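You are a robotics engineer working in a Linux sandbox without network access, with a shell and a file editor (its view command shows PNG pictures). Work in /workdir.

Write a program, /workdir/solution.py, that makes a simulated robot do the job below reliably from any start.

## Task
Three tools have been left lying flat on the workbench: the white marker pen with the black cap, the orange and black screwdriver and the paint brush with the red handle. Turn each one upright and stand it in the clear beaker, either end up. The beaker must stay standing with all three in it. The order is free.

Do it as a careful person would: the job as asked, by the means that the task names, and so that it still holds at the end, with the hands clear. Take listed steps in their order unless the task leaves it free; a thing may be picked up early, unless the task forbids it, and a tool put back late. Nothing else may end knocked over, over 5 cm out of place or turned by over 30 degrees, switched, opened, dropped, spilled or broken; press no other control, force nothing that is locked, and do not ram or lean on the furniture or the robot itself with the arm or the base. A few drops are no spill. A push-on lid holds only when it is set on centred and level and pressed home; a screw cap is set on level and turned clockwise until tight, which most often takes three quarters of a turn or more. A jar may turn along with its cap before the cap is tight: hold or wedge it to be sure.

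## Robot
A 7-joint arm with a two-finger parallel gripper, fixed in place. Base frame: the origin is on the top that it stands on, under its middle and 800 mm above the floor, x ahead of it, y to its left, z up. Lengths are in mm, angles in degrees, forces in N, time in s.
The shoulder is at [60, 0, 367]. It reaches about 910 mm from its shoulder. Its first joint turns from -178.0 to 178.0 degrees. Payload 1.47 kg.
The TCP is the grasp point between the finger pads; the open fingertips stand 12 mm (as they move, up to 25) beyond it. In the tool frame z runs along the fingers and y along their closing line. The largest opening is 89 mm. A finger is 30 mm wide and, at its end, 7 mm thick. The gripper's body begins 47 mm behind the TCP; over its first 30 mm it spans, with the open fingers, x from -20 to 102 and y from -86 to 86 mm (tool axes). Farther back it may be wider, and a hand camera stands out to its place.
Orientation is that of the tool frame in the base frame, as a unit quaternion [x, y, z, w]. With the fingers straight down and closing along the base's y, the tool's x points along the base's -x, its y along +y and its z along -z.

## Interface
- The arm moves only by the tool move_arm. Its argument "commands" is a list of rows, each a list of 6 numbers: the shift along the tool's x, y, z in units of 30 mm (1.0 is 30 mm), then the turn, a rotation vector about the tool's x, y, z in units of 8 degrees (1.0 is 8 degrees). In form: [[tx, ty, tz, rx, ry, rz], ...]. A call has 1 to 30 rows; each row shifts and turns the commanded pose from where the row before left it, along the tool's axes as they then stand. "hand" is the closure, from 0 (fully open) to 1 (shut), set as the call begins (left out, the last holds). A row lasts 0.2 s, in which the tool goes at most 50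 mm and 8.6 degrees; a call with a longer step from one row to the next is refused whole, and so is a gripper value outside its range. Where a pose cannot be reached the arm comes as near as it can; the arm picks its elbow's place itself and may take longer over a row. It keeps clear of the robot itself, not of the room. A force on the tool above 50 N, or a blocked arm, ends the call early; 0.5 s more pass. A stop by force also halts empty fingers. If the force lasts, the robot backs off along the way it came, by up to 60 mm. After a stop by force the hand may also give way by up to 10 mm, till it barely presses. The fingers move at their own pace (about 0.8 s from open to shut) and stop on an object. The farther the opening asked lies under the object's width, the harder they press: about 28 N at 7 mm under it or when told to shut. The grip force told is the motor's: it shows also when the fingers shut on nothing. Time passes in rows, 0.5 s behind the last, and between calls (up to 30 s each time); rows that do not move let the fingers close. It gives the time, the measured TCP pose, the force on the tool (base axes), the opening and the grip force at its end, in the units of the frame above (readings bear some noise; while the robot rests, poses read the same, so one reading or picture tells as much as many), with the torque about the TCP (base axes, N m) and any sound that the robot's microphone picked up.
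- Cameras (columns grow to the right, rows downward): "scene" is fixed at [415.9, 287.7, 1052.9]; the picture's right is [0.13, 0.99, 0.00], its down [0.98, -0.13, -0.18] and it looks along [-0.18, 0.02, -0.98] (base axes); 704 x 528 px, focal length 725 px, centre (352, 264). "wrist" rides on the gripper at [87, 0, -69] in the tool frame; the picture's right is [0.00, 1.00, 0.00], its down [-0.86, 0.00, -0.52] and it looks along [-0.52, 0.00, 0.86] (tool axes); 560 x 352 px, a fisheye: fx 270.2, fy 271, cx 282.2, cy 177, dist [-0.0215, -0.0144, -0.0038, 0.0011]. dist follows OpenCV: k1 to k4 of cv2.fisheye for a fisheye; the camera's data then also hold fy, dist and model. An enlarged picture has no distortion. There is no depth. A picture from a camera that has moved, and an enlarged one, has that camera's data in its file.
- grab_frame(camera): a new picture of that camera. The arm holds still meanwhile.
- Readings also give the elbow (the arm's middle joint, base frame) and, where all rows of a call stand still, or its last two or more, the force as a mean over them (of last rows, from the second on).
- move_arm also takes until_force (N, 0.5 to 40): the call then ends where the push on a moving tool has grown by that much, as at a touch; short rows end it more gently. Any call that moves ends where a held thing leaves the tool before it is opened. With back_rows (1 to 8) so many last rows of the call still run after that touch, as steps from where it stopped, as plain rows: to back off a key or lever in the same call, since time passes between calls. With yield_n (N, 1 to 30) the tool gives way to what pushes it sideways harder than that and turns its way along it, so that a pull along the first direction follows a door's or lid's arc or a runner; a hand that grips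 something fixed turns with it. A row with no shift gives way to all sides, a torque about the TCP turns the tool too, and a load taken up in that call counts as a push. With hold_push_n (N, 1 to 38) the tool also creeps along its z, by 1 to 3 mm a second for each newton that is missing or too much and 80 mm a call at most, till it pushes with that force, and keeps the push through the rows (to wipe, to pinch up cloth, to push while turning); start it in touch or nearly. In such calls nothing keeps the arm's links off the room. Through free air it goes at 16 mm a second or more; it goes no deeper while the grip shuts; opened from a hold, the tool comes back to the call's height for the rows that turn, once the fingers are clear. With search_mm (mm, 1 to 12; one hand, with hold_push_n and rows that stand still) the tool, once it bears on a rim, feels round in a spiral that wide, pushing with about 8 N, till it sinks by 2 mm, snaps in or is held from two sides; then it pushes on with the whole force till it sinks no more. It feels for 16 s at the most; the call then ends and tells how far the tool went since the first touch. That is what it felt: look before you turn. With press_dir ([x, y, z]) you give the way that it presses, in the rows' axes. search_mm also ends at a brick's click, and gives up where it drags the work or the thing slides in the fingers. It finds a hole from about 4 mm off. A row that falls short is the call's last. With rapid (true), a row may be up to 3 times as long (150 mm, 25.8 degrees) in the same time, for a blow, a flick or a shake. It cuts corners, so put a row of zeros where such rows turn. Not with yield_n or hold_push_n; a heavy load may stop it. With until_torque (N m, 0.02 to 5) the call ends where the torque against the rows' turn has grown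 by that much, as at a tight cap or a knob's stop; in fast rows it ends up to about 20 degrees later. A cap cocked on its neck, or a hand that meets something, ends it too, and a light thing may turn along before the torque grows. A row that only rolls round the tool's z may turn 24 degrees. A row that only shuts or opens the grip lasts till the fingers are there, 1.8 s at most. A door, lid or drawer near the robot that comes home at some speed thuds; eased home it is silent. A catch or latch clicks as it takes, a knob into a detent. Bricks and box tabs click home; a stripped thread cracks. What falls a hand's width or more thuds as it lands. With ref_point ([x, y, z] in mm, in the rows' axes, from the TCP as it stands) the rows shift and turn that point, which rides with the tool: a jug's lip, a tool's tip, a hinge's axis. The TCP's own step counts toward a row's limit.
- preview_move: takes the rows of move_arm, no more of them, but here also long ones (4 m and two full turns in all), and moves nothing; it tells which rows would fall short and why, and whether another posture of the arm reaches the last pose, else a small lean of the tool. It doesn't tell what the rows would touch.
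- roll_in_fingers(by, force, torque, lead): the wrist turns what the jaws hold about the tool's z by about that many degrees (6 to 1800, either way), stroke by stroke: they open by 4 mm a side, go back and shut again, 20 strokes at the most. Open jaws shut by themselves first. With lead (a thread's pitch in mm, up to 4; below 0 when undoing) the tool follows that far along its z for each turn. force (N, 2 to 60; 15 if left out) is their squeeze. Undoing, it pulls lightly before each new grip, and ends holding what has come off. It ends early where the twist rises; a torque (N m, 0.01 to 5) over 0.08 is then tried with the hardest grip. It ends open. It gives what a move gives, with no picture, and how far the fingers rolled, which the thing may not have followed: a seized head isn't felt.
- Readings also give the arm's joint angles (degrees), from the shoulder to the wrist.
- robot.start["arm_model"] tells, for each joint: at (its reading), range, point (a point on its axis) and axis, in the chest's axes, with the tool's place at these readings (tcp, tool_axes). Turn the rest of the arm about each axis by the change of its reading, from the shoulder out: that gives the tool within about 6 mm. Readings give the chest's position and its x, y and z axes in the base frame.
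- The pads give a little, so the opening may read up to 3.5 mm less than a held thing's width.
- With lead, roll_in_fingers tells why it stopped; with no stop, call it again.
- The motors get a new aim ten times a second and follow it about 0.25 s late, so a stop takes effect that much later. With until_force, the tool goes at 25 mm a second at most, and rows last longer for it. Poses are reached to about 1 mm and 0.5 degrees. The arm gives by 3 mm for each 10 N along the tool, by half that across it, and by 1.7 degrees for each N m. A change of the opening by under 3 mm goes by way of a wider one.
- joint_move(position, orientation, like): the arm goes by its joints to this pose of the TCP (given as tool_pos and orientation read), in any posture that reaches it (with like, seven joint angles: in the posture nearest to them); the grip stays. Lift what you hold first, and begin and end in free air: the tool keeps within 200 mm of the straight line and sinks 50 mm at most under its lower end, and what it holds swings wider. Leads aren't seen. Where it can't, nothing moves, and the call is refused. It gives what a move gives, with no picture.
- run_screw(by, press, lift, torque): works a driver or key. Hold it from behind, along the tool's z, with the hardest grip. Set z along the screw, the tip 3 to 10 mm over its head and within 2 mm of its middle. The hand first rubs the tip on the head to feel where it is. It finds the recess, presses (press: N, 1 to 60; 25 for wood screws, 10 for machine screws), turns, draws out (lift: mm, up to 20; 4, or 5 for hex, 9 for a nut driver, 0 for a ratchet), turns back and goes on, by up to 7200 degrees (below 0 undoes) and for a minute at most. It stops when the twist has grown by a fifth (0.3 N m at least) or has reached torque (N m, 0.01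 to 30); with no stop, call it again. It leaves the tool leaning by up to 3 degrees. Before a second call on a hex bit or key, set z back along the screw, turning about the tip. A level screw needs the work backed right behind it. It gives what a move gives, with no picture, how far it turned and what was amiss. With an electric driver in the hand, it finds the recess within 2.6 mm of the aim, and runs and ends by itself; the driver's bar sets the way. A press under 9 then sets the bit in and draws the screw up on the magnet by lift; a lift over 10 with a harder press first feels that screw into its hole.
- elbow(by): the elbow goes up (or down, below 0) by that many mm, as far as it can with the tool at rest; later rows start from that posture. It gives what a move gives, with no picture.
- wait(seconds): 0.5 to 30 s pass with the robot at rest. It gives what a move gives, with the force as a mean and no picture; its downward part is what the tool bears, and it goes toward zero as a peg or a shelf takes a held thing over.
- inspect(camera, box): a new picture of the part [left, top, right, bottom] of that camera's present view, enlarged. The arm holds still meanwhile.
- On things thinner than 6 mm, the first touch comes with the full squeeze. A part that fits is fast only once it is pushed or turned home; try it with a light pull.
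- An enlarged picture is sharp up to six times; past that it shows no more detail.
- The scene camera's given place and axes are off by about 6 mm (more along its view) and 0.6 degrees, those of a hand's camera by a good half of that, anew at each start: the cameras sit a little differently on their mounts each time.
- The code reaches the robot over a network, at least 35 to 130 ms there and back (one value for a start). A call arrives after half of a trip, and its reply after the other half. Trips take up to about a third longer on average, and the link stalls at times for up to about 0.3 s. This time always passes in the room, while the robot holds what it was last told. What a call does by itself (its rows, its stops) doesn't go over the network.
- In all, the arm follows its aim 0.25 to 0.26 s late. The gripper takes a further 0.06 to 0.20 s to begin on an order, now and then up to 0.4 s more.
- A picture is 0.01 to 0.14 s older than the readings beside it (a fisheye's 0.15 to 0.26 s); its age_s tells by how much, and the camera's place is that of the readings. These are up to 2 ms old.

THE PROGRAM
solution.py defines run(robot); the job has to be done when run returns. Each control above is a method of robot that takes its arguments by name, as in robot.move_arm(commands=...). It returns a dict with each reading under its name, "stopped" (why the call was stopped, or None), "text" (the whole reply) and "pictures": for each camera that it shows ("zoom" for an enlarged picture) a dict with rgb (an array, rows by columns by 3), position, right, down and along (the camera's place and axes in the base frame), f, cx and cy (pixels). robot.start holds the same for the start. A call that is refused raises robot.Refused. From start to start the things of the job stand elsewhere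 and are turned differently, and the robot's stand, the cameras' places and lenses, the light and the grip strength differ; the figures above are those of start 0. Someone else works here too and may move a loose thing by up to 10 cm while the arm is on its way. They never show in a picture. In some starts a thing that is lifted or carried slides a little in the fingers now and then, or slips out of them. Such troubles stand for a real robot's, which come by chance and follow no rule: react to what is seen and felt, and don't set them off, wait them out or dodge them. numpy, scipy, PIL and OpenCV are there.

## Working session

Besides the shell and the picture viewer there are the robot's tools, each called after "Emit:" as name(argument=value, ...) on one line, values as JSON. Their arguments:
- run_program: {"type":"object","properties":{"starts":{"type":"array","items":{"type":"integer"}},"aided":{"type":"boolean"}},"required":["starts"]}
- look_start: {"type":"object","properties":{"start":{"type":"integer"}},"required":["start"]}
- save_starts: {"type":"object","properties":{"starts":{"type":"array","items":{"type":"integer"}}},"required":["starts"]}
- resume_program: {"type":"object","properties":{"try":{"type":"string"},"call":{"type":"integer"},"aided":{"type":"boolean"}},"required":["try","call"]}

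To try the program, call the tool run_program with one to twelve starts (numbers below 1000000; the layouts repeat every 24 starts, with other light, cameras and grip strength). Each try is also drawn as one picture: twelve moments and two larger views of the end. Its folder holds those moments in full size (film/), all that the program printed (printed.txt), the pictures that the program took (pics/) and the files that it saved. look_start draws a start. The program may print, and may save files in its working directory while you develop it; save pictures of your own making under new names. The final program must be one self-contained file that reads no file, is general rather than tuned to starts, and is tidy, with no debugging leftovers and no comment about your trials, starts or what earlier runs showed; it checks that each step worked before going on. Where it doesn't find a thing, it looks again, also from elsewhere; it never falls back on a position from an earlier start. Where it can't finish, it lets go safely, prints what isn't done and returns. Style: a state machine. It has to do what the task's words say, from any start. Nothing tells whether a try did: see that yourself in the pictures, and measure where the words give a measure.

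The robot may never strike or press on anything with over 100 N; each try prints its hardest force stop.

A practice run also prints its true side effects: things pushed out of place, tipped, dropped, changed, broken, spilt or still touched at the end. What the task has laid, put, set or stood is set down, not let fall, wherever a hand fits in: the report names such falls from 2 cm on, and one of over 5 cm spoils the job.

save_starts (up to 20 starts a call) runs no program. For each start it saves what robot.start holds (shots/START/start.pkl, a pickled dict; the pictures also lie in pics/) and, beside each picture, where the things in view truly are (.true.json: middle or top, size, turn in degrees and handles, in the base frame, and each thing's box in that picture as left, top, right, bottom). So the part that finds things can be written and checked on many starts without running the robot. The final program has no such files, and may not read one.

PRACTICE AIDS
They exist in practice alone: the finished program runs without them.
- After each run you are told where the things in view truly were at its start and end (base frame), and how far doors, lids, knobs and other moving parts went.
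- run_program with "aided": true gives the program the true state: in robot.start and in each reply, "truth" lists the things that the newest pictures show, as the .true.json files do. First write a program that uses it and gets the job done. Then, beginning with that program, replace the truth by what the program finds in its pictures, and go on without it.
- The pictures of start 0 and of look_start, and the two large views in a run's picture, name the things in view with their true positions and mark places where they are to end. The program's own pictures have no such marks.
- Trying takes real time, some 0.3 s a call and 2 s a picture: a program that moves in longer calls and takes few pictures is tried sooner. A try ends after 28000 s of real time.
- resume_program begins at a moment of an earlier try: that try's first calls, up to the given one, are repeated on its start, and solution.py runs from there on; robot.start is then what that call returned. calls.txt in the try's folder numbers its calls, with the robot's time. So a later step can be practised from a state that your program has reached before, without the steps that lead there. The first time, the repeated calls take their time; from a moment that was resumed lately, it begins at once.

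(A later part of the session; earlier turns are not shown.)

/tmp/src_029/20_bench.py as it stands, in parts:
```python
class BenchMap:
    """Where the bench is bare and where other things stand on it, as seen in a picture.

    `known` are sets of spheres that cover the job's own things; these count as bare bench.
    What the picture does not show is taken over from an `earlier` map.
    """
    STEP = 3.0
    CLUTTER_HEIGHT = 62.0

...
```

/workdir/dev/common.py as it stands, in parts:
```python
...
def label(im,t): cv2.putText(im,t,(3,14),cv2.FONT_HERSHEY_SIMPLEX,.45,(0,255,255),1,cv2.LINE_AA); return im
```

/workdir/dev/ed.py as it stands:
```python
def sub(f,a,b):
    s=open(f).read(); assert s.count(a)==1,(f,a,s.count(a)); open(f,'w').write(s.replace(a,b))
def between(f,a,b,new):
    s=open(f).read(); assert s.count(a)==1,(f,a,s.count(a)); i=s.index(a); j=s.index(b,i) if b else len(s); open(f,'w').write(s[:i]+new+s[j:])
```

```bash
cd /workdir && cat dev/t_floor.py && cat /tmp/e.py && cat src/40_plans.py
```

```text
# usage: t_floor.py part  : bare area beyond the bench's front edge, for all logged maps
exec(open('/workdir/dev/common.py').read())
LAY=pickle.load(open('dev/layouts.pkl','rb'))
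def edge(k):
    m=Pose(*LAY[k%24]['P']['marker pen']); return along(m,67),heading(bearing(m.R[:,0]))
def cases():
    seen=set()
    for run in sorted(glob.glob('runs/0*_start*'),reverse=True):
        k=int(run.split('start')[-1])
        if k in seen or not os.path.exists(run+'/log.pkl'): continue
        try: L=[e for e in pickle.load(open(run+'/log.pkl','rb')) if e['kind']=='bench']
        except Exception: continue
        if L and 'blockers' in L[0]['views'][0]: seen.add(k); yield run,k
if __name__=='__main__':
  for run,k in list(cases())[int(sys.argv[1])::2]:
    try: L=load_log(run,'bench')
    except Exception as x: print(run,'skip',type(x).__name__); continue
    c,n=edge(k); M=None; out=[]; st=[]
    for e in L[:8]:
        v=e['views'][0]; M=BenchMap(v,e['known'],M); d=(M.grid-c)@n
        out.append((int((M.room[d>215]>15).sum()),int(d[M.inland>0].max()),int((M.bare&(d<190)).sum()//1000)))
    px=v.project(M.grid); seen=v.sees_past_plate(M.grid)&(v.sample(px,v.silhouette(v.blockers,10))==0); light=np.log(v.sample(px,cv2.GaussianBlur(v.rgb,(0,0),1.0))+15).mean(2)
    b=light[M.bare&seen&(d<180)&(M.room>15)]; f=light[seen&(d>215)]; lv=np.percentile(b,60)
    print(run[5:],'floor',max(o[0] for o in out),'edge',min(o[1] for o in out),max(o[1] for o in out),'area',min(o[2] for o in out),max(o[2] for o in out),'bench p1,p5 %s floor p50,p90,p98 %s'%(np.percentile(b,[1,5])-lv,np.percentile(f,[50,90,98])-lv if len(f) else None),flush=True)
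exec(open('/workdir/dev/common.py').read())
L=load_log(sys.argv[1],'bench'); M=None; ims=[]
for i,e in enumerate(L):
    v=e['views'][0]; M=BenchMap(v,e['known'],M)
    print(i,v.file[-14:],[int(M.look_up(M.inland,np.array([x,100.,0]))) for x in (250,400,600)],end=' | ')
    if i in map(int,sys.argv[2:]):
        im=bgr(v).copy(); draw_pts(im,v,M.grid[np.abs(M.inland)<4],(0,0,255)); draw_pts(im,v,M.grid[::4,::4][M.bare[::4,::4]],(0,255,0)); ims.append(label(im,str(i)))
sheet(ims,2,'dev/t.png',0.9)
# ---------------------------------------------------------------- plans

# at: distance from the foot.  lean: of the wrist, along the tool and away from the camera.  roll: about the tool.
# flipped: the camera is on the side of the tool's top, not of its foot.
# skew: the fingers come down turned by so much, and turn the tool along with them as they close.
# drag: the tool is to be drawn along the bench, not lifted.
Grasp = namedtuple("Grasp", "at lean roll flipped skew drag", defaults=(0, False, 0, False))
LOOK_HEIGHT = 115.0


def grip_width(tool, at):
    return 2 * half_width(tool, at + np.linspace(-15, 15, 7)).max()


def open_width(tool, grasp):
    skew = np.radians(abs(grasp.skew))
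    return (grip_width(tool, grasp.at) + 30 * np.sin(skew)) / np.cos(skew) + 18


def squared(pose, grasp):
    """A lying tool's pose once the fingers have closed on it."""
    return turned_about(pose, grasp.at, grasp.skew)


def pad_depth(tool, grasp):
    """How far the pads' lowest corner can reach under the tool's axis and stay just off the bench."""
    roll, height = np.radians(abs(grasp.roll)), np.interp(grasp.at, (0, tool.length), tool.rest)
    return min((height - 1.3 - (open_width(tool, grasp) / 2 + 6) * np.sin(roll)) / np.cos(roll), 13.0)


def grasp_pose(tool, pose, grasp):
    """The hand's pose with the pads round a lying tool."""
    pose = squared(pose, grasp)
    direction = heading(bearing(pose.R[:, 0]) + 180 * grasp.flipped)
    roll = rotation(pose.R[:, 0] * grasp.roll)
    R = roll @ hand_axes(direction, grasp.lean)
    depth, slope = pad_depth(tool, grasp), np.tan(np.radians(grasp.lean)) + 1e-9
    ahead = np.clip(depth * (1 / slope - slope) / 2, -14, 14)
    corner = along(pose, grasp.at) + ahead * direction - depth * roll @ UP
    return Pose(corner - R @ [-15 * np.sign(slope), 0, finger_reach(grip_width(tool, grasp.at))], R)


def in_hand(tool, grasp):
    """A tool's pose in the hand's frame, as it is gripped."""
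    pose = lying(tool, (0, 0), 0)
    return compose(inverse(grasp_pose(tool, pose, grasp)), Pose(pose.p, pose.R @ rotation([grasp.roll, 0, 0])))


def descent(tool, pose, grasp):
    """The poses by which the hand comes down to a grasp."""
    hand = grasp_pose(tool, pose, grasp)
    way = way_up(hand, open_width(tool, grasp)) if grasp.drag else UP
    return [shifted(hand, height * way) for height in (LOOK_HEIGHT, 70, 30, 0)]


def rate_grasps(tool, poses, grasps, surroundings):
    """Joint margins and gaps, by pose and grasp."""
    plans = [descent(tool, pose, grasp) for pose in poses for grasp in grasps]
    opening = max(open_width(tool, grasp) for grasp in grasps)
    margin, gap = surroundings.rate(plans, opening, on_bench=True)
    return margin.reshape(len(poses), -1), gap.reshape(len(poses), -1)


def raising_grasps(tool, leans=(42,)):
    """The grasps from which a tool can be stood up, the best first."""
    grasps = [Grasp(tool.grip, lean, roll) for lean in leans for roll in (0, -4, 4, -8, 8)]
    return sorted((grasp for grasp in grasps if pad_depth(tool, grasp) > 4.5),
                  key=lambda grasp: abs(grasp.roll) / 2 - grasp.lean)


def plan_raising(tool, pose, surroundings, failed, leans=(42, 36), least_gap=12):
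    """A grasp from which the tool can be stood up, with no place to bring it to first; or None."""
    grasps = raising_grasps(tool, leans)
    (margin,), (gap,) = rate_grasps(tool, [pose], grasps, surroundings)
    easy = (margin > 4) & (gap > least_gap) & [grasp not in failed for grasp in grasps]
    return (grasps[np.argmax(easy)], None) if easy.any() else None


def free_spots(tool, surroundings, count=150):
    """Poses in which the tool would lie well clear on bare bench, the roomiest first."""
    bench = surroundings.bench
    middles = bench.grid[::6, ::6][bench.room[::6, ::6] > 40]
    distance = np.linalg.norm(middles - surroundings.kinematics.shoulder, axis=1)
    middles = middles[(distance > 300) & (distance < 680)]
    angles = np.arange(0, 360, 15.0)
    s = np.linspace(0, tool.length, 9)
    points = middles[:, None, None] + (s - tool.length / 2)[:, None] * heading(angles)[:, None]
    room = bench.look_up(bench.room, points)
    for x, y, radius, _ in surroundings.posts:
        room = np.minimum(room, np.hypot(points[..., 0] - x, points[..., 1] - y) - radius - 15)
    for centres, radii in surroundings.things:
        room = np.minimum(room, (np.linalg.norm(points[..., None, :2] - centres[:, :2], axis=-1) - radii).min(-1))
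    room = (room - half_width(tool, s)).min(2)
    ranked = np.argsort(-room.ravel())[:int((room > 12).sum())]
    spread = ranked[np.unique((np.linspace(0, 1, count) ** 2 * (len(ranked) - 1)).astype(int))] if len(ranked) else []
    return [(lying(tool, middles[i // len(angles)], angles[i % len(angles)]), room.flat[i]) for i in spread]


def plan_laying(tool, pose, grasps, merits, surroundings):
    """One of these grasps, and a place to which it can bring the tool to be stood up from there; or None."""
    spots = free_spots(tool, surroundings)
    if not grasps or not spots:
        return None
    places, room = zip(*spots)
    next_margin, next_gap = rate_grasps(tool, places, raising_grasps(tool), surroundings)
    ease = np.where((next_margin > 7) & (next_gap > 18),
                    np.minimum(next_margin, 20) / 2 + np.minimum(next_gap, 40) / 2, -np.inf).max(1)
    ease += np.minimum(room, 55) - [np.linalg.norm(along(place, tool.length / 2) - along(pose, tool.length / 2)) / 30
                                    + angle_between(place.R, pose.R) / 20 for place in places]
    good = [i for i in np.argsort(-ease)[:24] if np.isfinite(ease[i])]
    if not good:
        return None
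    margin, gap = rate_grasps(tool, [places[i] for i in good], [g._replace(skew=0) for g in grasps], surroundings)
    total = np.where((margin > 3) & (gap > 12), ease[good][:, None] + merits, -np.inf)
    place, grasp = np.unravel_index(np.argmax(total), total.shape)
    return (grasps[grasp], places[good[place]]) if np.isfinite(total.max()) else None


def easy_grasps(tool, pose, places, surroundings, failed, skews=(0,), drag=False):
    """The best grasps at these places along a lying tool, and their merits.

    The places are in order of preference. Grasps like those that have failed there come last.
    """
    grasps, merits = [], []
    for (rank, at), skew in product(enumerate(places), skews):
        choices = product((-25, -12, 0, 12, 25, 38, 50), (-21, -14, -7, 0, 7, 14, 21), (False, True))
        some = [Grasp(at, *choice, skew, drag) for choice in choices]
        some = [grasp for grasp in some if pad_depth(tool, grasp) > 3.5 and grasp not in failed]
        if skew and (grip_width(tool, at) > 33 or not surroundings.has_room(tool, squared(pose, some[0]))):
            continue
        (margin,), (gap,) = rate_grasps(tool, [pose], some, surroundings)
        cost = [max(grasp.lean / 6, -grasp.lean / 2) + grasp.roll ** 2 / 25 + abs(skew) / 3 + 6 * rank
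                + 15 * sum((other.at, other.flipped) == (at, grasp.flipped) for other in failed) for grasp in some]
        ease = np.minimum(margin, 15) + np.minimum(gap, 20) - cost
        grasps += some
        merits += list(np.where((margin > -2) & (gap > -3), ease, -np.inf))
    usable = [i for i in np.argsort(merits)[::-1][:16] if np.isfinite(merits[i])]
    return [grasps[i] for i in usable], [merits[i] for i in usable]


def plan_relaying(tool, pose, surroundings, failed, skews=(0,)):
    """A grasp and a new place for a tool that cannot be stood up from where it lies, or None."""
    return plan_laying(tool, pose, *easy_grasps(tool, pose, tool.balance, surroundings, failed, skews), surroundings)


def under_plate(tool, pose):
    """Whether the stand's plate would be in the way of lifting the tool."""
    centres, radii = tool_balls(tool, pose)
    return (from_plate(centres, 2) - radii).min() < 8


def plan_dragging(tool, pose, surroundings, failed):
    """A grasp and a place, clear of the plate and in easy reach, to which it can draw a tool; or None."""
    bench, (centres, radii) = surroundings.bench, tool_balls(tool, pose)
    shifts = (np.arange(30, 181, 25.0)[:, None, None] * heading(np.arange(0, 360, 15.0))).reshape(-1, 3)
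    ends = centres + shifts[:, None]
    freed = (from_plate(ends, 2) - radii).min(1)
    good = (freed > 20) & (bench.look_up(bench.inland, ends).min(1) > 10)
    shifts, freed = shifts[good], freed[good]
    places = (*tool.balance, tool.length - 45, tool.length - 20, 16.0)
    for grasp in easy_grasps(tool, pose, places, surroundings, failed, drag=True)[0] if good.any() else []:
        hand, load = grasp_pose(tool, pose, grasp), tool_balls(tool, in_hand(tool, grasp))
        plans = [[shifted(hand, share * shift) for share in (0.25, 0.5, 0.75, 1)] for shift in shifts]
        margin, gap = surroundings.rate(plans, open_width(tool, grasp), load, on_bench=True)
        reach = np.linalg.norm(hand.p + shifts - surroundings.kinematics.shoulder, axis=1)
        cost = np.linalg.norm(shifts, axis=1) / 10 + np.maximum(reach - 620, 0) / 4
        scores = np.where((margin > 0) & (gap > 0), np.minimum(gap, 20) + np.minimum(freed, 50) / 2 - cost, -np.inf)
        if np.isfinite(scores.max()):
            return grasp, shifted(pose, shifts[np.argmax(scores)])
    return None


def plan_picking(tool, pose, surroundings, failed):
    """A grasp for a lying tool, with the place to which it must be brought first (or None); or None."""
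    if under_plate(tool, pose):
        return plan_dragging(tool, pose, surroundings, failed)
    return (len(failed) < 2 and plan_raising(tool, pose, surroundings, failed)
            or plan_relaying(tool, pose, surroundings, failed)
            or plan_raising(tool, pose, surroundings, failed, (42, 36, 30), 0)
            or plan_relaying(tool, pose, surroundings, failed, (-35, -25, -15, 15, 25, 35))
            or plan_dragging(tool, pose, surroundings, failed))


def rake_stroke(tool, pose, at, out, lean, roll, behind, pull):
    """The shut hand's poses: outside, near the lying tool, over it, down behind it, halfway out and out."""
    R = hand_axes(out, lean) @ rotation(roll * UP)
    corner = np.r_[-np.sign(R[2, :2]) * [15, 7], finger_reach(0)]    # the lowest one of the fingertips
    hand = Pose(along(pose, at) * [1, 1, 0] - (half_width(tool, at) + behind) * out + 2 * UP - R @ corner, R)
    over = np.mean(tool.rest) + half_width(tool, at, thickness=True) + 3
    way = ((pull + 15, 70), (40, over + 3), (5, over), (0, 0), (pull / 2, 0), (pull, 0))
    return [shifted(hand, by * out + height * UP) for by, height in way]


def plan_raking(tool, pose, surroundings):
    """Strokes that pull a tool's top end out from under the plate, the best first."""
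    strokes, merits = [], []
    for at, out, pull in product(tool.length - np.array([12, 28, 74]), heading(np.arange(0, 360, 15.0)), (55, 85)):
        squareness = abs(out @ pose.R[:, 1])
        freed = from_plate(along(pose, at) + pull * out, 2) - from_plate(along(pose, at), 2)
        if squareness > 0.7 and freed > 15:
            for lean, roll, behind in product((56, 62, 68, 74), (-22, -15, 15, 22), (10, 18)):
                strokes.append(rake_stroke(tool, pose, at, out, lean, roll, behind, pull))
                merits.append(freed / 12 + 12 * squareness + behind / 2 - lean / 6)
    if not strokes:
        return []
    margin, gap = surroundings.rate(strokes, 0, on_bench=True)
    scores = np.where((margin > 0) & (gap > -4), np.minimum(gap, 12) + np.minimum(margin, 6) / 3 + merits, -np.inf)
    return [strokes[i] for i in np.argsort(-scores) if np.isfinite(scores[i])]


def camera_at(point, angle, lean=CAMERA_LEAN):
    """The hand's pose with its camera at this point. With less lean, the view swings from down toward `angle`."""
    R = hand_axes(heading(angle), lean)
    return Pose(point - R @ CAMERA, R)


def vantage_points(shoulder, middle):
    """The hand's poses for a search round the angle `middle`: down on the bench, then slanting under the plate."""
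    down = [(reach, turn, 420, CAMERA_LEAN) for reach, turn in
            ((480, 0), (640, 0), (560, -22), (430, -35), (560, 22), (430, 35))]
    slanting = [(430, turn, 210, -22) for turn in (25, 0, -25)]
    return [camera_at(shoulder + reach * heading(middle + turn) + height * UP, middle + turn + 180, lean)
            for reach, turn, height, lean in down + slanting]


def calibration_points(beaker, surroundings):
    """The hand's poses for views of the beaker under three headings, drawn in toward the arm where need be."""
    middle, goals = bearing(beaker - surroundings.kinematics.shoulder), []
    for turn, lean in ((90, CAMERA_LEAN), (180, -10), (270, CAMERA_LEAN)):
        back = np.tan(np.radians(CAMERA_LEAN - lean)) * 170 * heading(middle + turn)
        goal = camera_at(beaker + (RIM_HEIGHT + 180) * UP - back, middle + turn, lean)
        nearer = [shifted(goal, -by * heading(middle)) for by in (0, 35, 70, 105)]
        goals += [pose for pose in nearer if surroundings.allows(pose)][:1]
    return goals


def watching(beaker, side):
    """The hand's pose for a view into the beaker from that side."""
    return camera_at(beaker + 205 * heading(side) + 280 * UP, side + 180, -15)
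```

```bash
cd /workdir && python /tmp/e.py 035_start1376 0 1 2 2>&1 | tail -5; ls tries 2>/dev/null | tail -8; ls
```

```text
Traceback (most recent call last):
  File "/tmp/e.py", line 2, in <module>
    L=load_log(sys.argv[1],'bench'); M=None; ims=[]
  File "<string>", line 31, in load_log
FileNotFoundError: [Errno 2] No such file or directory: '035_start1376/calls.txt'
dev
pics
runs
shots
solution.py
src
start0
```

```bash
cd /workdir && python /tmp/e.py runs/035_start1376 0 1 2 3 2>&1 | tail -5; cat dev/common.py | head -60
```

```text
0 /002_scene.png [15, 18, 21] | 1 /019_scene.png [27, 30, 33] | 2 /043_scene.png [135, 280, 133] | 3 /063_scene.png [135, 280, 133] | 4 /088_scene.png [135, 280, 133] | 5 /109_scene.png [27, 30, 33] | 6 /123_scene.png [154, 302, 133] | 7 /142_scene.png [154, 302, 133] | 8 /159_scene.png [154, 302, 133] | 9 /181_scene.png [27, 30, 33] | 10 /192_scene.png [154, 302, 133] | 11 /209_scene.png [157, 305, 133] | 12 /227_scene.png [157, 305, 133] | 13 /248_scene.png [157, 305, 133] | 14 /272_scene.png [157, 305, 133] | 15 /275_scene.png [27, 30, 33] | 16 /275_scene.png [27, 30, 33] | 17 /307_scene.png [27, 30, 33] | 18 /311_scene.png [27, 30, 33] | 19 /315_scene.png [27, 30, 33] | 20 /319_scene.png [27, 30, 33] | 21 /323_scene.png [27, 30, 33] | 22 /327_scene.png [27, 30, 33] | 23 /331_scene.png [27, 30, 33] | 24 /335_scene.png [27, 30, 33] | 25 /339_scene.png [27, 30, 33] | import sys,glob,pickle,json,time,os
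for f in sorted(glob.glob('/workdir/src/*.py')): exec(compile(open(f).read(),f,'exec'))
np.set_printoptions(linewidth=200,suppress=True,precision=2)
TN={'screwdriver':'cross screwdriver','marker pen':'marker pen','paint brush':'grease brush'}
def true_lying(tool,T):
    t=[a for a in T if a['name']==TN[tool.name]]
    if not t: return None
    t=t[0]; c=np.array(t['centre'],float)
    if tool is MARKER: return lying(tool,c+7.7*heading(t['yaw']+90.),t['yaw']-90.)
    return lying(tool,c,float(t['yaw']))
def draw_tool(im,view,tool,pose,col=(0,255,0)):
    P,N,C=outline(tool,pose,view.camera.p)
    for q in view.project(pose.p+P@pose.R.T):
        if np.abs(q).max()<3000: cv2.circle(im,(int(round(q[0]*8)),int(round(q[1]*8))),8,col,-1,cv2.LINE_AA,3)
def draw_pts(im,view,P,col=(0,255,0)):
    for q in view.project(P):
        if np.abs(q).max()<3000: cv2.circle(im,(int(round(q[0]*8)),int(round(q[1]*8))),8,col,-1,cv2.LINE_AA,3)
def bgr(view): return np.ascontiguousarray(view.picture['rgb'][:,:,::-1])
def load_pic(f):
    d=json.load(open(f[:-4]+'.json')); d['rgb']=cv2.imread(f)[:,:,::-1]
    return d
def sheet(ims,n,out,sc=1):
    ims=[cv2.resize(i,None,fx=sc,fy=sc,interpolation=cv2.INTER_AREA) for i in ims]
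    H=max(i.shape[0] for i in ims);W=max(i.shape[1] for i in ims)
    o=np.zeros((H*((len(ims)+n-1)//n),W*n,3),np.uint8)
    for k,i in enumerate(ims): o[k//n*H:k//n*H+i.shape[0],k%n*W:k%n*W+i.shape[1]]=i
    cv2.imwrite(out,o)
TOOL={t.name:t for t in TOOLS}
def load_log(run,kind=None):
    out=[]; fs=[j[:-5]+'.png' for j in sorted(glob.glob(f'{run}/pics/*.json')) if '/000_' not in j and 'true' not in j and '_wrist' not in j]
    calls=[int(l.split()[0]) for l in open(f'{run}/calls.txt') if l.split()[-1] in ('inspect','grab_frame')]
    assert len(calls)==len(fs),(len(calls),len(fs)); idx=dict(zip(calls,fs))
    for e in pickle.load(open(f'{run}/log.pkl','rb')):
        if kind and e['kind']!=kind: continue
        vs=[]
        for d in e['views']:
            f=idx[d['picture']['n']]
            p=dict(d['picture']); p['rgb']=cv2.imread(f)[:,:,::-1]; v=View(p); v.camera=Pose(*d['camera']); v.blockers=d.get('blockers',[]); v.file=f; vs.append(v)
        e['views']=vs; e['run']=run; out.append(e)
    return out
def true_of(view,name): return next((a for a in view.picture.get('truth') or [] if a['name']==name),None)
def label(im,t): cv2.putText(im,t,(3,14),cv2.FONT_HERSHEY_SIMPLEX,.45,(0,255,255),1,cv2.LINE_AA); return im
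```

View /workdir/dev/t.png

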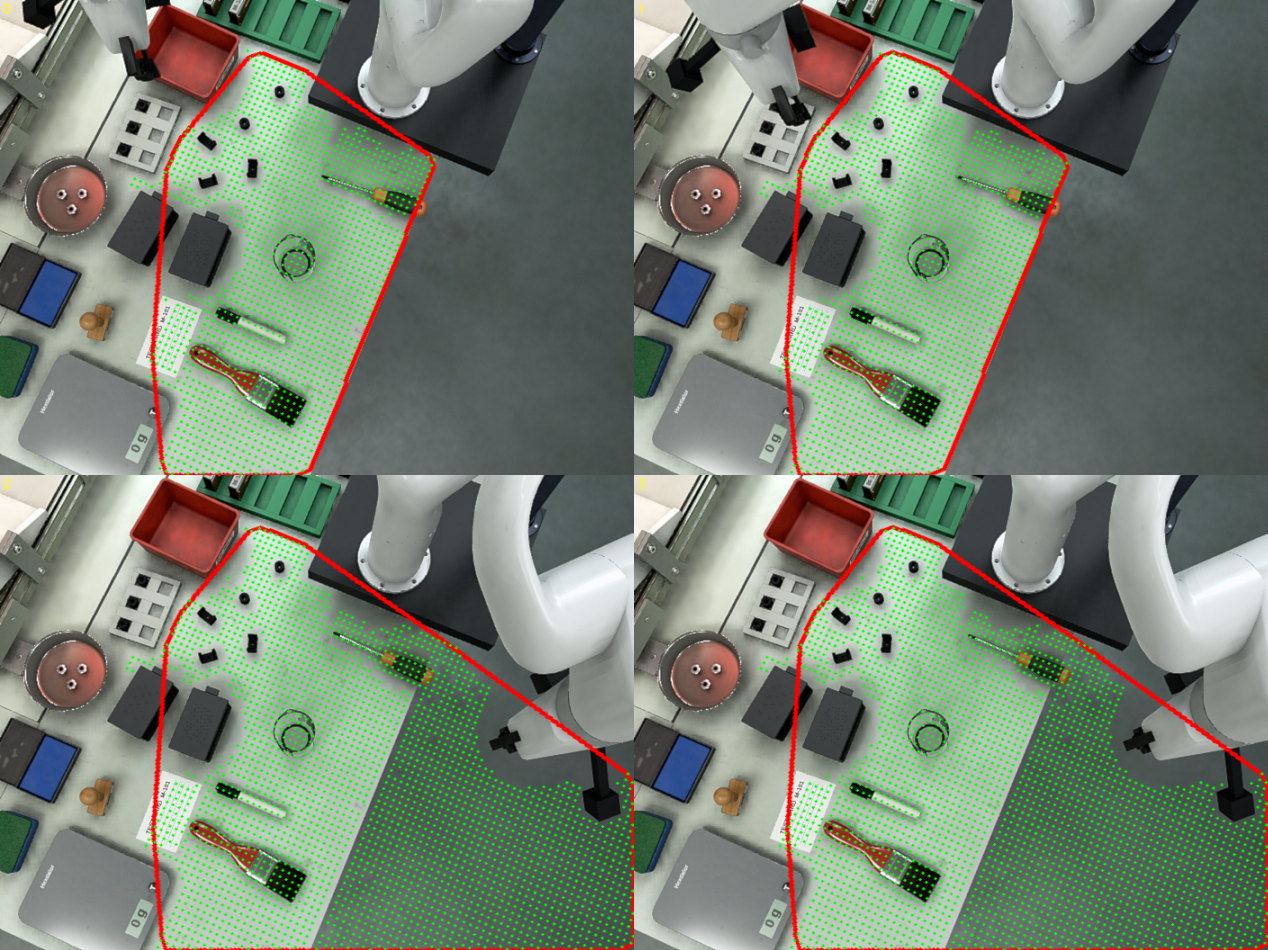

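```bash
cd /workdir && cat > /tmp/p.py <<'EOF'
exec(open('dev/ed.py').read())
between('src/20_bench.py','        regions, count = ndimage.label(smooth & ~covered)\n','        nearest = ndimage.distance_transform_edt(~(bench | floor)','''        light = colour.mean(2)
        level = np.percentile(light[border], 60) if border.any() else np.inf

        # The floor is darker than the bench, but a shadow can blur the edge, so wide dark parts are cut off first.
        regions, labels = regions_of(smooth & ~covered & (light < level - 0.15))
        dark = (ndimage.mean(light, regions, labels) < level - 0.3) & (labels > 0)
        dark_area = (dark * np.bincount(regions.ravel()) * self.STEP ** 2)[regions]
        regions, labels = regions_of(smooth & ~covered & (dark_area < 12000))
        beside = np.bincount(regions[border & (light > level - 0.3)], minlength=len(labels))
        bright = ndimage.mean(light, regions, labels) > level - 0.25
        bench = ((beside > 15) & bright & (labels > 0))[regions]
        floor = ndimage.binary_closing(dark_area > 60000, iterations=8) & ~bench
''')
EOF
cat dev/ed.py; python /tmp/p.py; sed -n 10,45p src/20_bench.py
```

```text
def sub(f,a,b):
    s=open(f).read(); assert s.count(a)==1,(f,a,s.count(a)); open(f,'w').write(s.replace(a,b))
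def between(f,a,b,new):
    s=open(f).read(); assert s.count(a)==1,(f,a,s.count(a)); i=s.index(a); j=s.index(b,i) if b else len(s); open(f,'w').write(s[:i]+new+s[j:])
    def __init__(self, view, known, earlier=None):
        self.view, self.grid = view, level_grid((100, 0), 900, self.STEP, 0.0)
        self.origin = self.grid[0, 0, :2]
        pixels = view.project(self.grid)
        seen = view.sees_past_plate(self.grid) & (view.sample(pixels, view.silhouette(view.blockers, 0)) == 0)
        colour = np.log(view.sample(pixels, cv2.GaussianBlur(view.rgb, (0, 0), 1.0)) + 15)
        slope = np.hypot(ndimage.sobel(colour, 0), ndimage.sobel(colour, 1)).max(2) / 32
        smooth = ndimage.binary_opening((slope < 0.025) & seen)

        own = view.sample(pixels, view.silhouette(known, 12)) > 0
        covered = own & seen
        border = ndimage.binary_dilation(covered, iterations=4) & smooth & ~covered

        light = colour.mean(2)
        level = np.percentile(light[border], 60) if border.any() else np.inf

        # The floor is darker than the bench, but a shadow can blur the edge, so wide dark parts are cut off first.
        regions, labels = regions_of(smooth & ~covered & (light < level - 0.15))
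        dark = (ndimage.mean(light, regions, labels) < level - 0.3) & (labels > 0)
        dark_area = (dark * np.bincount(regions.ravel()) * self.STEP ** 2)[regions]
        regions, labels = regions_of(smooth & ~covered & (dark_area < 12000))
        beside = np.bincount(regions[border & (light > level - 0.3)], minlength=len(labels))
        bright = ndimage.mean(light, regions, labels) > level - 0.25
        bench = ((beside > 15) & bright & (labels > 0))[regions]
        floor = ndimage.binary_closing(dark_area > 60000, iterations=8) & ~bench
        nearest = ndimage.distance_transform_edt(~(bench | floor), return_distances=False, return_indices=True)
        bare = bench | covered & bench[tuple(nearest)]
        self.bare = bare | ndimage.binary_fill_holes(bare) & (light > level - 0.35) & ~ndimage.binary_opening(
            ~bare, iterations=4)
        strange = (colour.min(2) < level - 0.7) & seen & ~(self.bare | floor | covered)
        self.clutter = ndimage.binary_opening(strange, iterations=2)
        if earlier is not None and np.allclose(earlier.view.camera.p, view.camera.p):
            self.bare |= earlier.bare & (smooth & (light > level - 0.35) | ~seen)
            self.clutter |= earlier.clutter & ~seen & ~own

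        self.room = ndimage.distance_transform_edt(self.bare) * self.STEP
```

```bash
cd /workdir && cat > /tmp/p.py <<'EOF'
exec(open('dev/ed.py').read())
between('src/20_bench.py','        light = colour.mean(2)\n','        nearest = ndimage.distance_transform_edt(~(bench | floor)','''        light = colour.mean(2)
        level = np.percentile(light[border], 60) if border.any() else np.inf

        # The floor is darker than the bench. A shadow can blur the edge between them, so wide dark parts are cut off.
        dim = smooth & ~covered & (light < level - 0.15)
        dark_area = patch_sums(dim, self.STEP ** 2) * (patch_sums(dim, light - level + 0.3) < 0)
        lit = smooth & ~covered & (dark_area < 12000)
        bench = (patch_sums(lit, border & (light > level - 0.3)) > 15) & (patch_sums(lit, light - level + 0.25) > 0)
        floor = ndimage.binary_closing(dark_area > 60000, iterations=8) & ~bench
''')
sub('src/20_bench.py','''smooth & ~covered

        light = colour.mean(2)''','''smooth & ~covered
        light = colour.mean(2)''')
sub('src/20_bench.py','class BenchMap:','''def patch_sums(mask, values):
    """For each cell of a mask, the sum of the values over its connected patch; elsewhere 0."""
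    patches, _ = ndimage.label(mask)
    return np.bincount(patches.ravel(), np.where(mask, values, 0).ravel())[patches]


class BenchMap:''')
EOF
python /tmp/p.py; tail -c 300 src/15_eyes.py; head -8 src/20_bench.py
(python dev/t_floor.py 0 > /tmp/f0.txt 2>&1 &  python dev/t_floor.py 1 > /tmp/f1.txt 2>&1; wait); cat /tmp/f0.txt /tmp/f1.txt | awk '{printf "%s f%s e%s-%s a%s-%s | ", $1,$3,$5,$6,$8,$9}'
```

```text
)
            for view in views:
                view.camera = compose(view.nominal, mounting(x))
        if np.abs(x[2:] / spread).max() > 4.5 or np.average(np.abs(errors(x)) < 1, weights=weight) < 0.7:
            return None
        self.wrist_correction = mounting(x)
        return centres[0]


def patch_sums(mask, values):
    """For each cell of a mask, the sum of the values over its connected patch; elsewhere 0."""
    patches, _ = ndimage.label(mask)
    return np.bincount(patches.ravel(), np.where(mask, values, 0).ravel())[patches]


class BenchMap:
    """Where the bench is bare and where other things stand on it, as seen in a picture.
035_start1378 f0 e192-195 a20-24 | 035_start1372 f0 e200-204 a26-29 | 034_start1352 f0 e192-192 a26-28 | 030_start1344 f0 e194-199 a26-26 | 030_start1300 f0 e190-208 a26-28 | 023_start131 f0 e192-203 a25-25 | 023_start129 f0 e198-203 a30-31 | 023_start127 f0 e192-199 a27-28 | 023_start125 f0 e194-202 a26-27 | 023_start123 f0 e187-197 a25-26 | 023_start121 f0 e173-200 a28-29 | 022_start41 f0 e194-196 a24-25 | 022_start39 f0 e205-206 a25-27 | 022_start37 f0 e184-192 a25-28 | 021_start1336 f0 e192-194 a24-25 | 021_start1332 f0 e187-194 a28-28 | 020_start16 f0 e193-214 a25-28 | 018_start1421 f0 e198-206 a28-28 | 018_start1416 f0 e194-196 a24-27 | 017_start96 f0 e196-200 a27-29 | 017_start73 f0 e193-202 a28-28 | 017_start101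 f0 e171-216 a24-24 | 016_start1330 f0 e194-211 a24-25 | 016_start1325 f0 e200-208 a21-25 | 016_start1323 f0 e195-201 a25-26 | 015_start83 f0 e194-201 a23-26 | 015_start81 f0 e197-200 a26-27 | 015_start79 f0 e194-202 a29-31 | 015_start76 f0 e194-215 a27-28 | 015_start72 f0 e196-204 a24-25 | runs/015_start1201 fKeyError e- a- | runs/014_start1205 fKeyError e- a- | runs/014_start1203 fKeyError e- a- | runs/014_start1200 fKeyError e- a- | 013_start58 f0 e196-205 a27-27 | 013_start56 f0 e192-201 a25-27 | 013_start54 f0 e191-196 a24-28 | 013_start52 f0 e200-211 a27-29 | 013_start50 f0 e189-195 a25-26 | 013_start48 f0 e191-196 a25-25 | 035_start1376 f0 e183-195 a22-24 | 035_start1368 f0 e178-195 a24-26 | runs/032_start1304 fAssertionError e- a- | 030_start1306 f0 e188-195 a26-27 | runs/029_start144004 fAssertionError e- a- | 023_start130 f0 e198-202 a22-25 | 023_start128 f0 e194-203 a26-27 | 023_start126 f0 e191-196 a27-27 | 023_start124 f0 e202-217 a29-30 | 023_start122 f0 e191-199 a24-27 | 023_start120 f0 e213-215 a26-26 | 022_start40 f0 e177-196 a19-22 | 022_start38 f0 e194-214 a23-24 | 022_start36 f0 e195-198 a29-29 | 021_start1335 f0 e206-213 a26-27 | 021_start1320 f0 e191-196 a24-25 | 018_start1422 f0 e189-197 a24-24 | 018_start1417 f0 e198-207 a29-31 | 017_start97 f0 e195-206 a27-29 | 017_start78 f0 e183-195 a27-27 | 017_start105 f0 e198-207 a22-23 | 016_start75 f0 e199-203 a25-26 | 016_start1327 f0 e195-196 a23-28 | 016_start1324 f0 e202-216 a25-26 | 016_start1322 f0 e172-191 a21-25 | 015_start82 f0 e194-202 a25-26 | 015_start80 f0 e188-195 a25-29 | 015_start77 f0 e198-200 a27-29 | 015_start74 f0 e196-211 a24-27 | runs/015_start1206 fKeyError e- a- | runs/014_start1207 fKeyError e- a- | runs/014_start1204 fKeyError e- a- | runs/014_start1202 fKeyError e- a- | 013_start59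 f0 e194-209 a25-27 | 013_start57 f0 e192-196 a27-28 | 013_start55 f0 e192-197 a28-29 | 013_start53 f34575 e193-751 a25-27 | 013_start51 f0 e202-206 a26-27 | 013_start49 f0 e195-204 a28-28 | 
```

```bash
cd /workdir && grep start53 /tmp/f*.txt; python /tmp/e.py runs/013_start53 0 1 2 3 2>&1 | tail -5
```

```text
/tmp/f1.txt:013_start53 floor 34575 edge 193 751 area 25 27 bench p1,p5 [-0.53 -0.26] floor p50,p90,p98 [-0.67 -0.5  -0.47]
0 /002_scene.png [97, 30, -80] | 1 /019_scene.png [95, 26, -79] | 2 /042_scene.png [95, 25, -85] | 3 /070_scene.png [95, 26, -79] | 4 /113_scene.png [95, 29, -57] | 5 /161_scene.png [95, 29, -57] | 6 /189_scene.png [95, 29, -57] | 7 /234_scene.png [95, 29, -57] | 
```

View /workdir/dev/t.png

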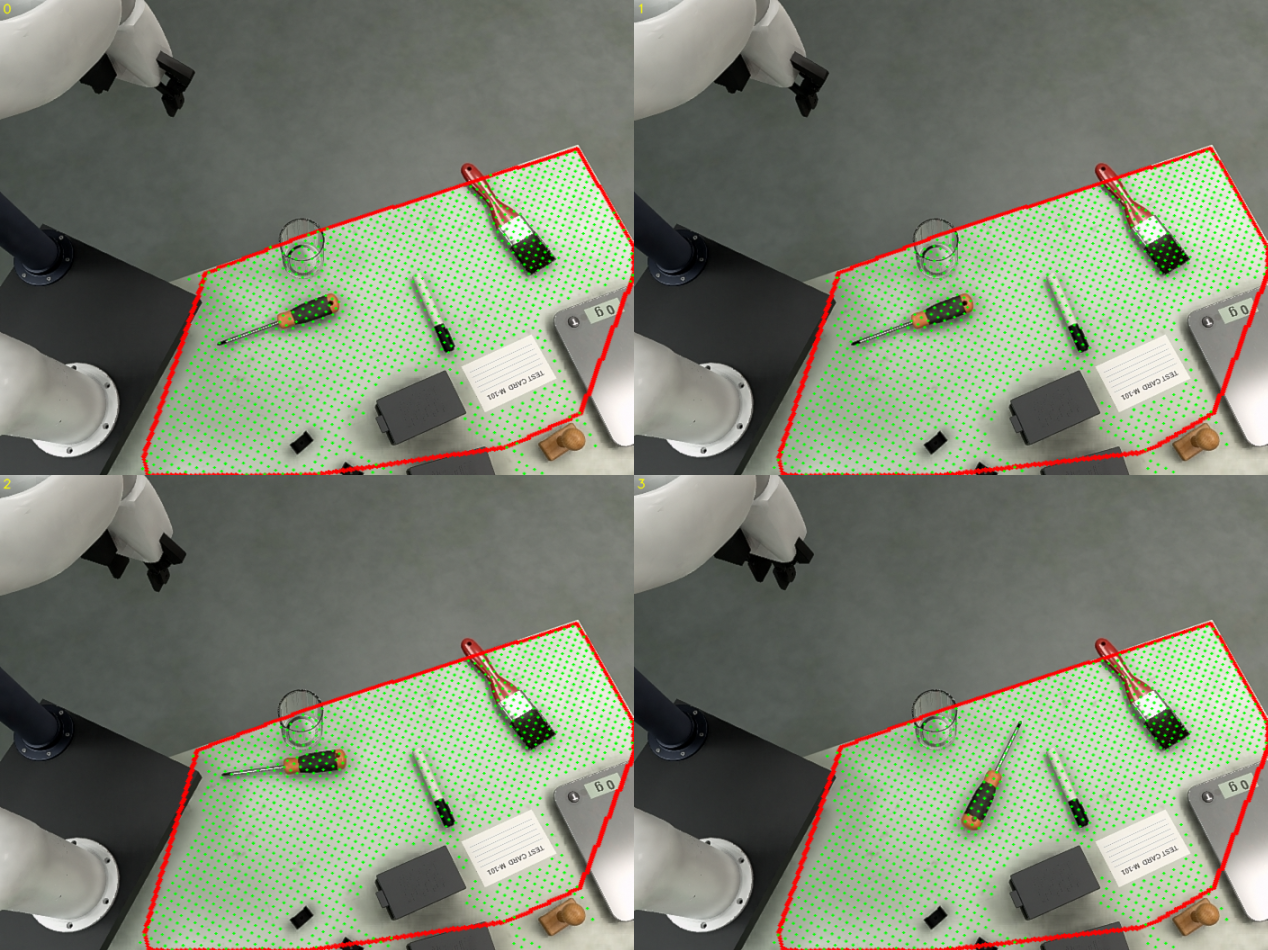

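```bash
cd /workdir && python /tmp/e.py runs/013_start53 4 5 6 7 2>&1 | tail -1
```

```text
0 /002_scene.png [97, 30, -80] | 1 /019_scene.png [95, 26, -79] | 2 /042_scene.png [95, 25, -85] | 3 /070_scene.png [95, 26, -79] | 4 /113_scene.png [95, 29, -57] | 5 /161_scene.png [95, 29, -57] | 6 /189_scene.png [95, 29, -57] | 7 /234_scene.png [95, 29, -57] | 
```

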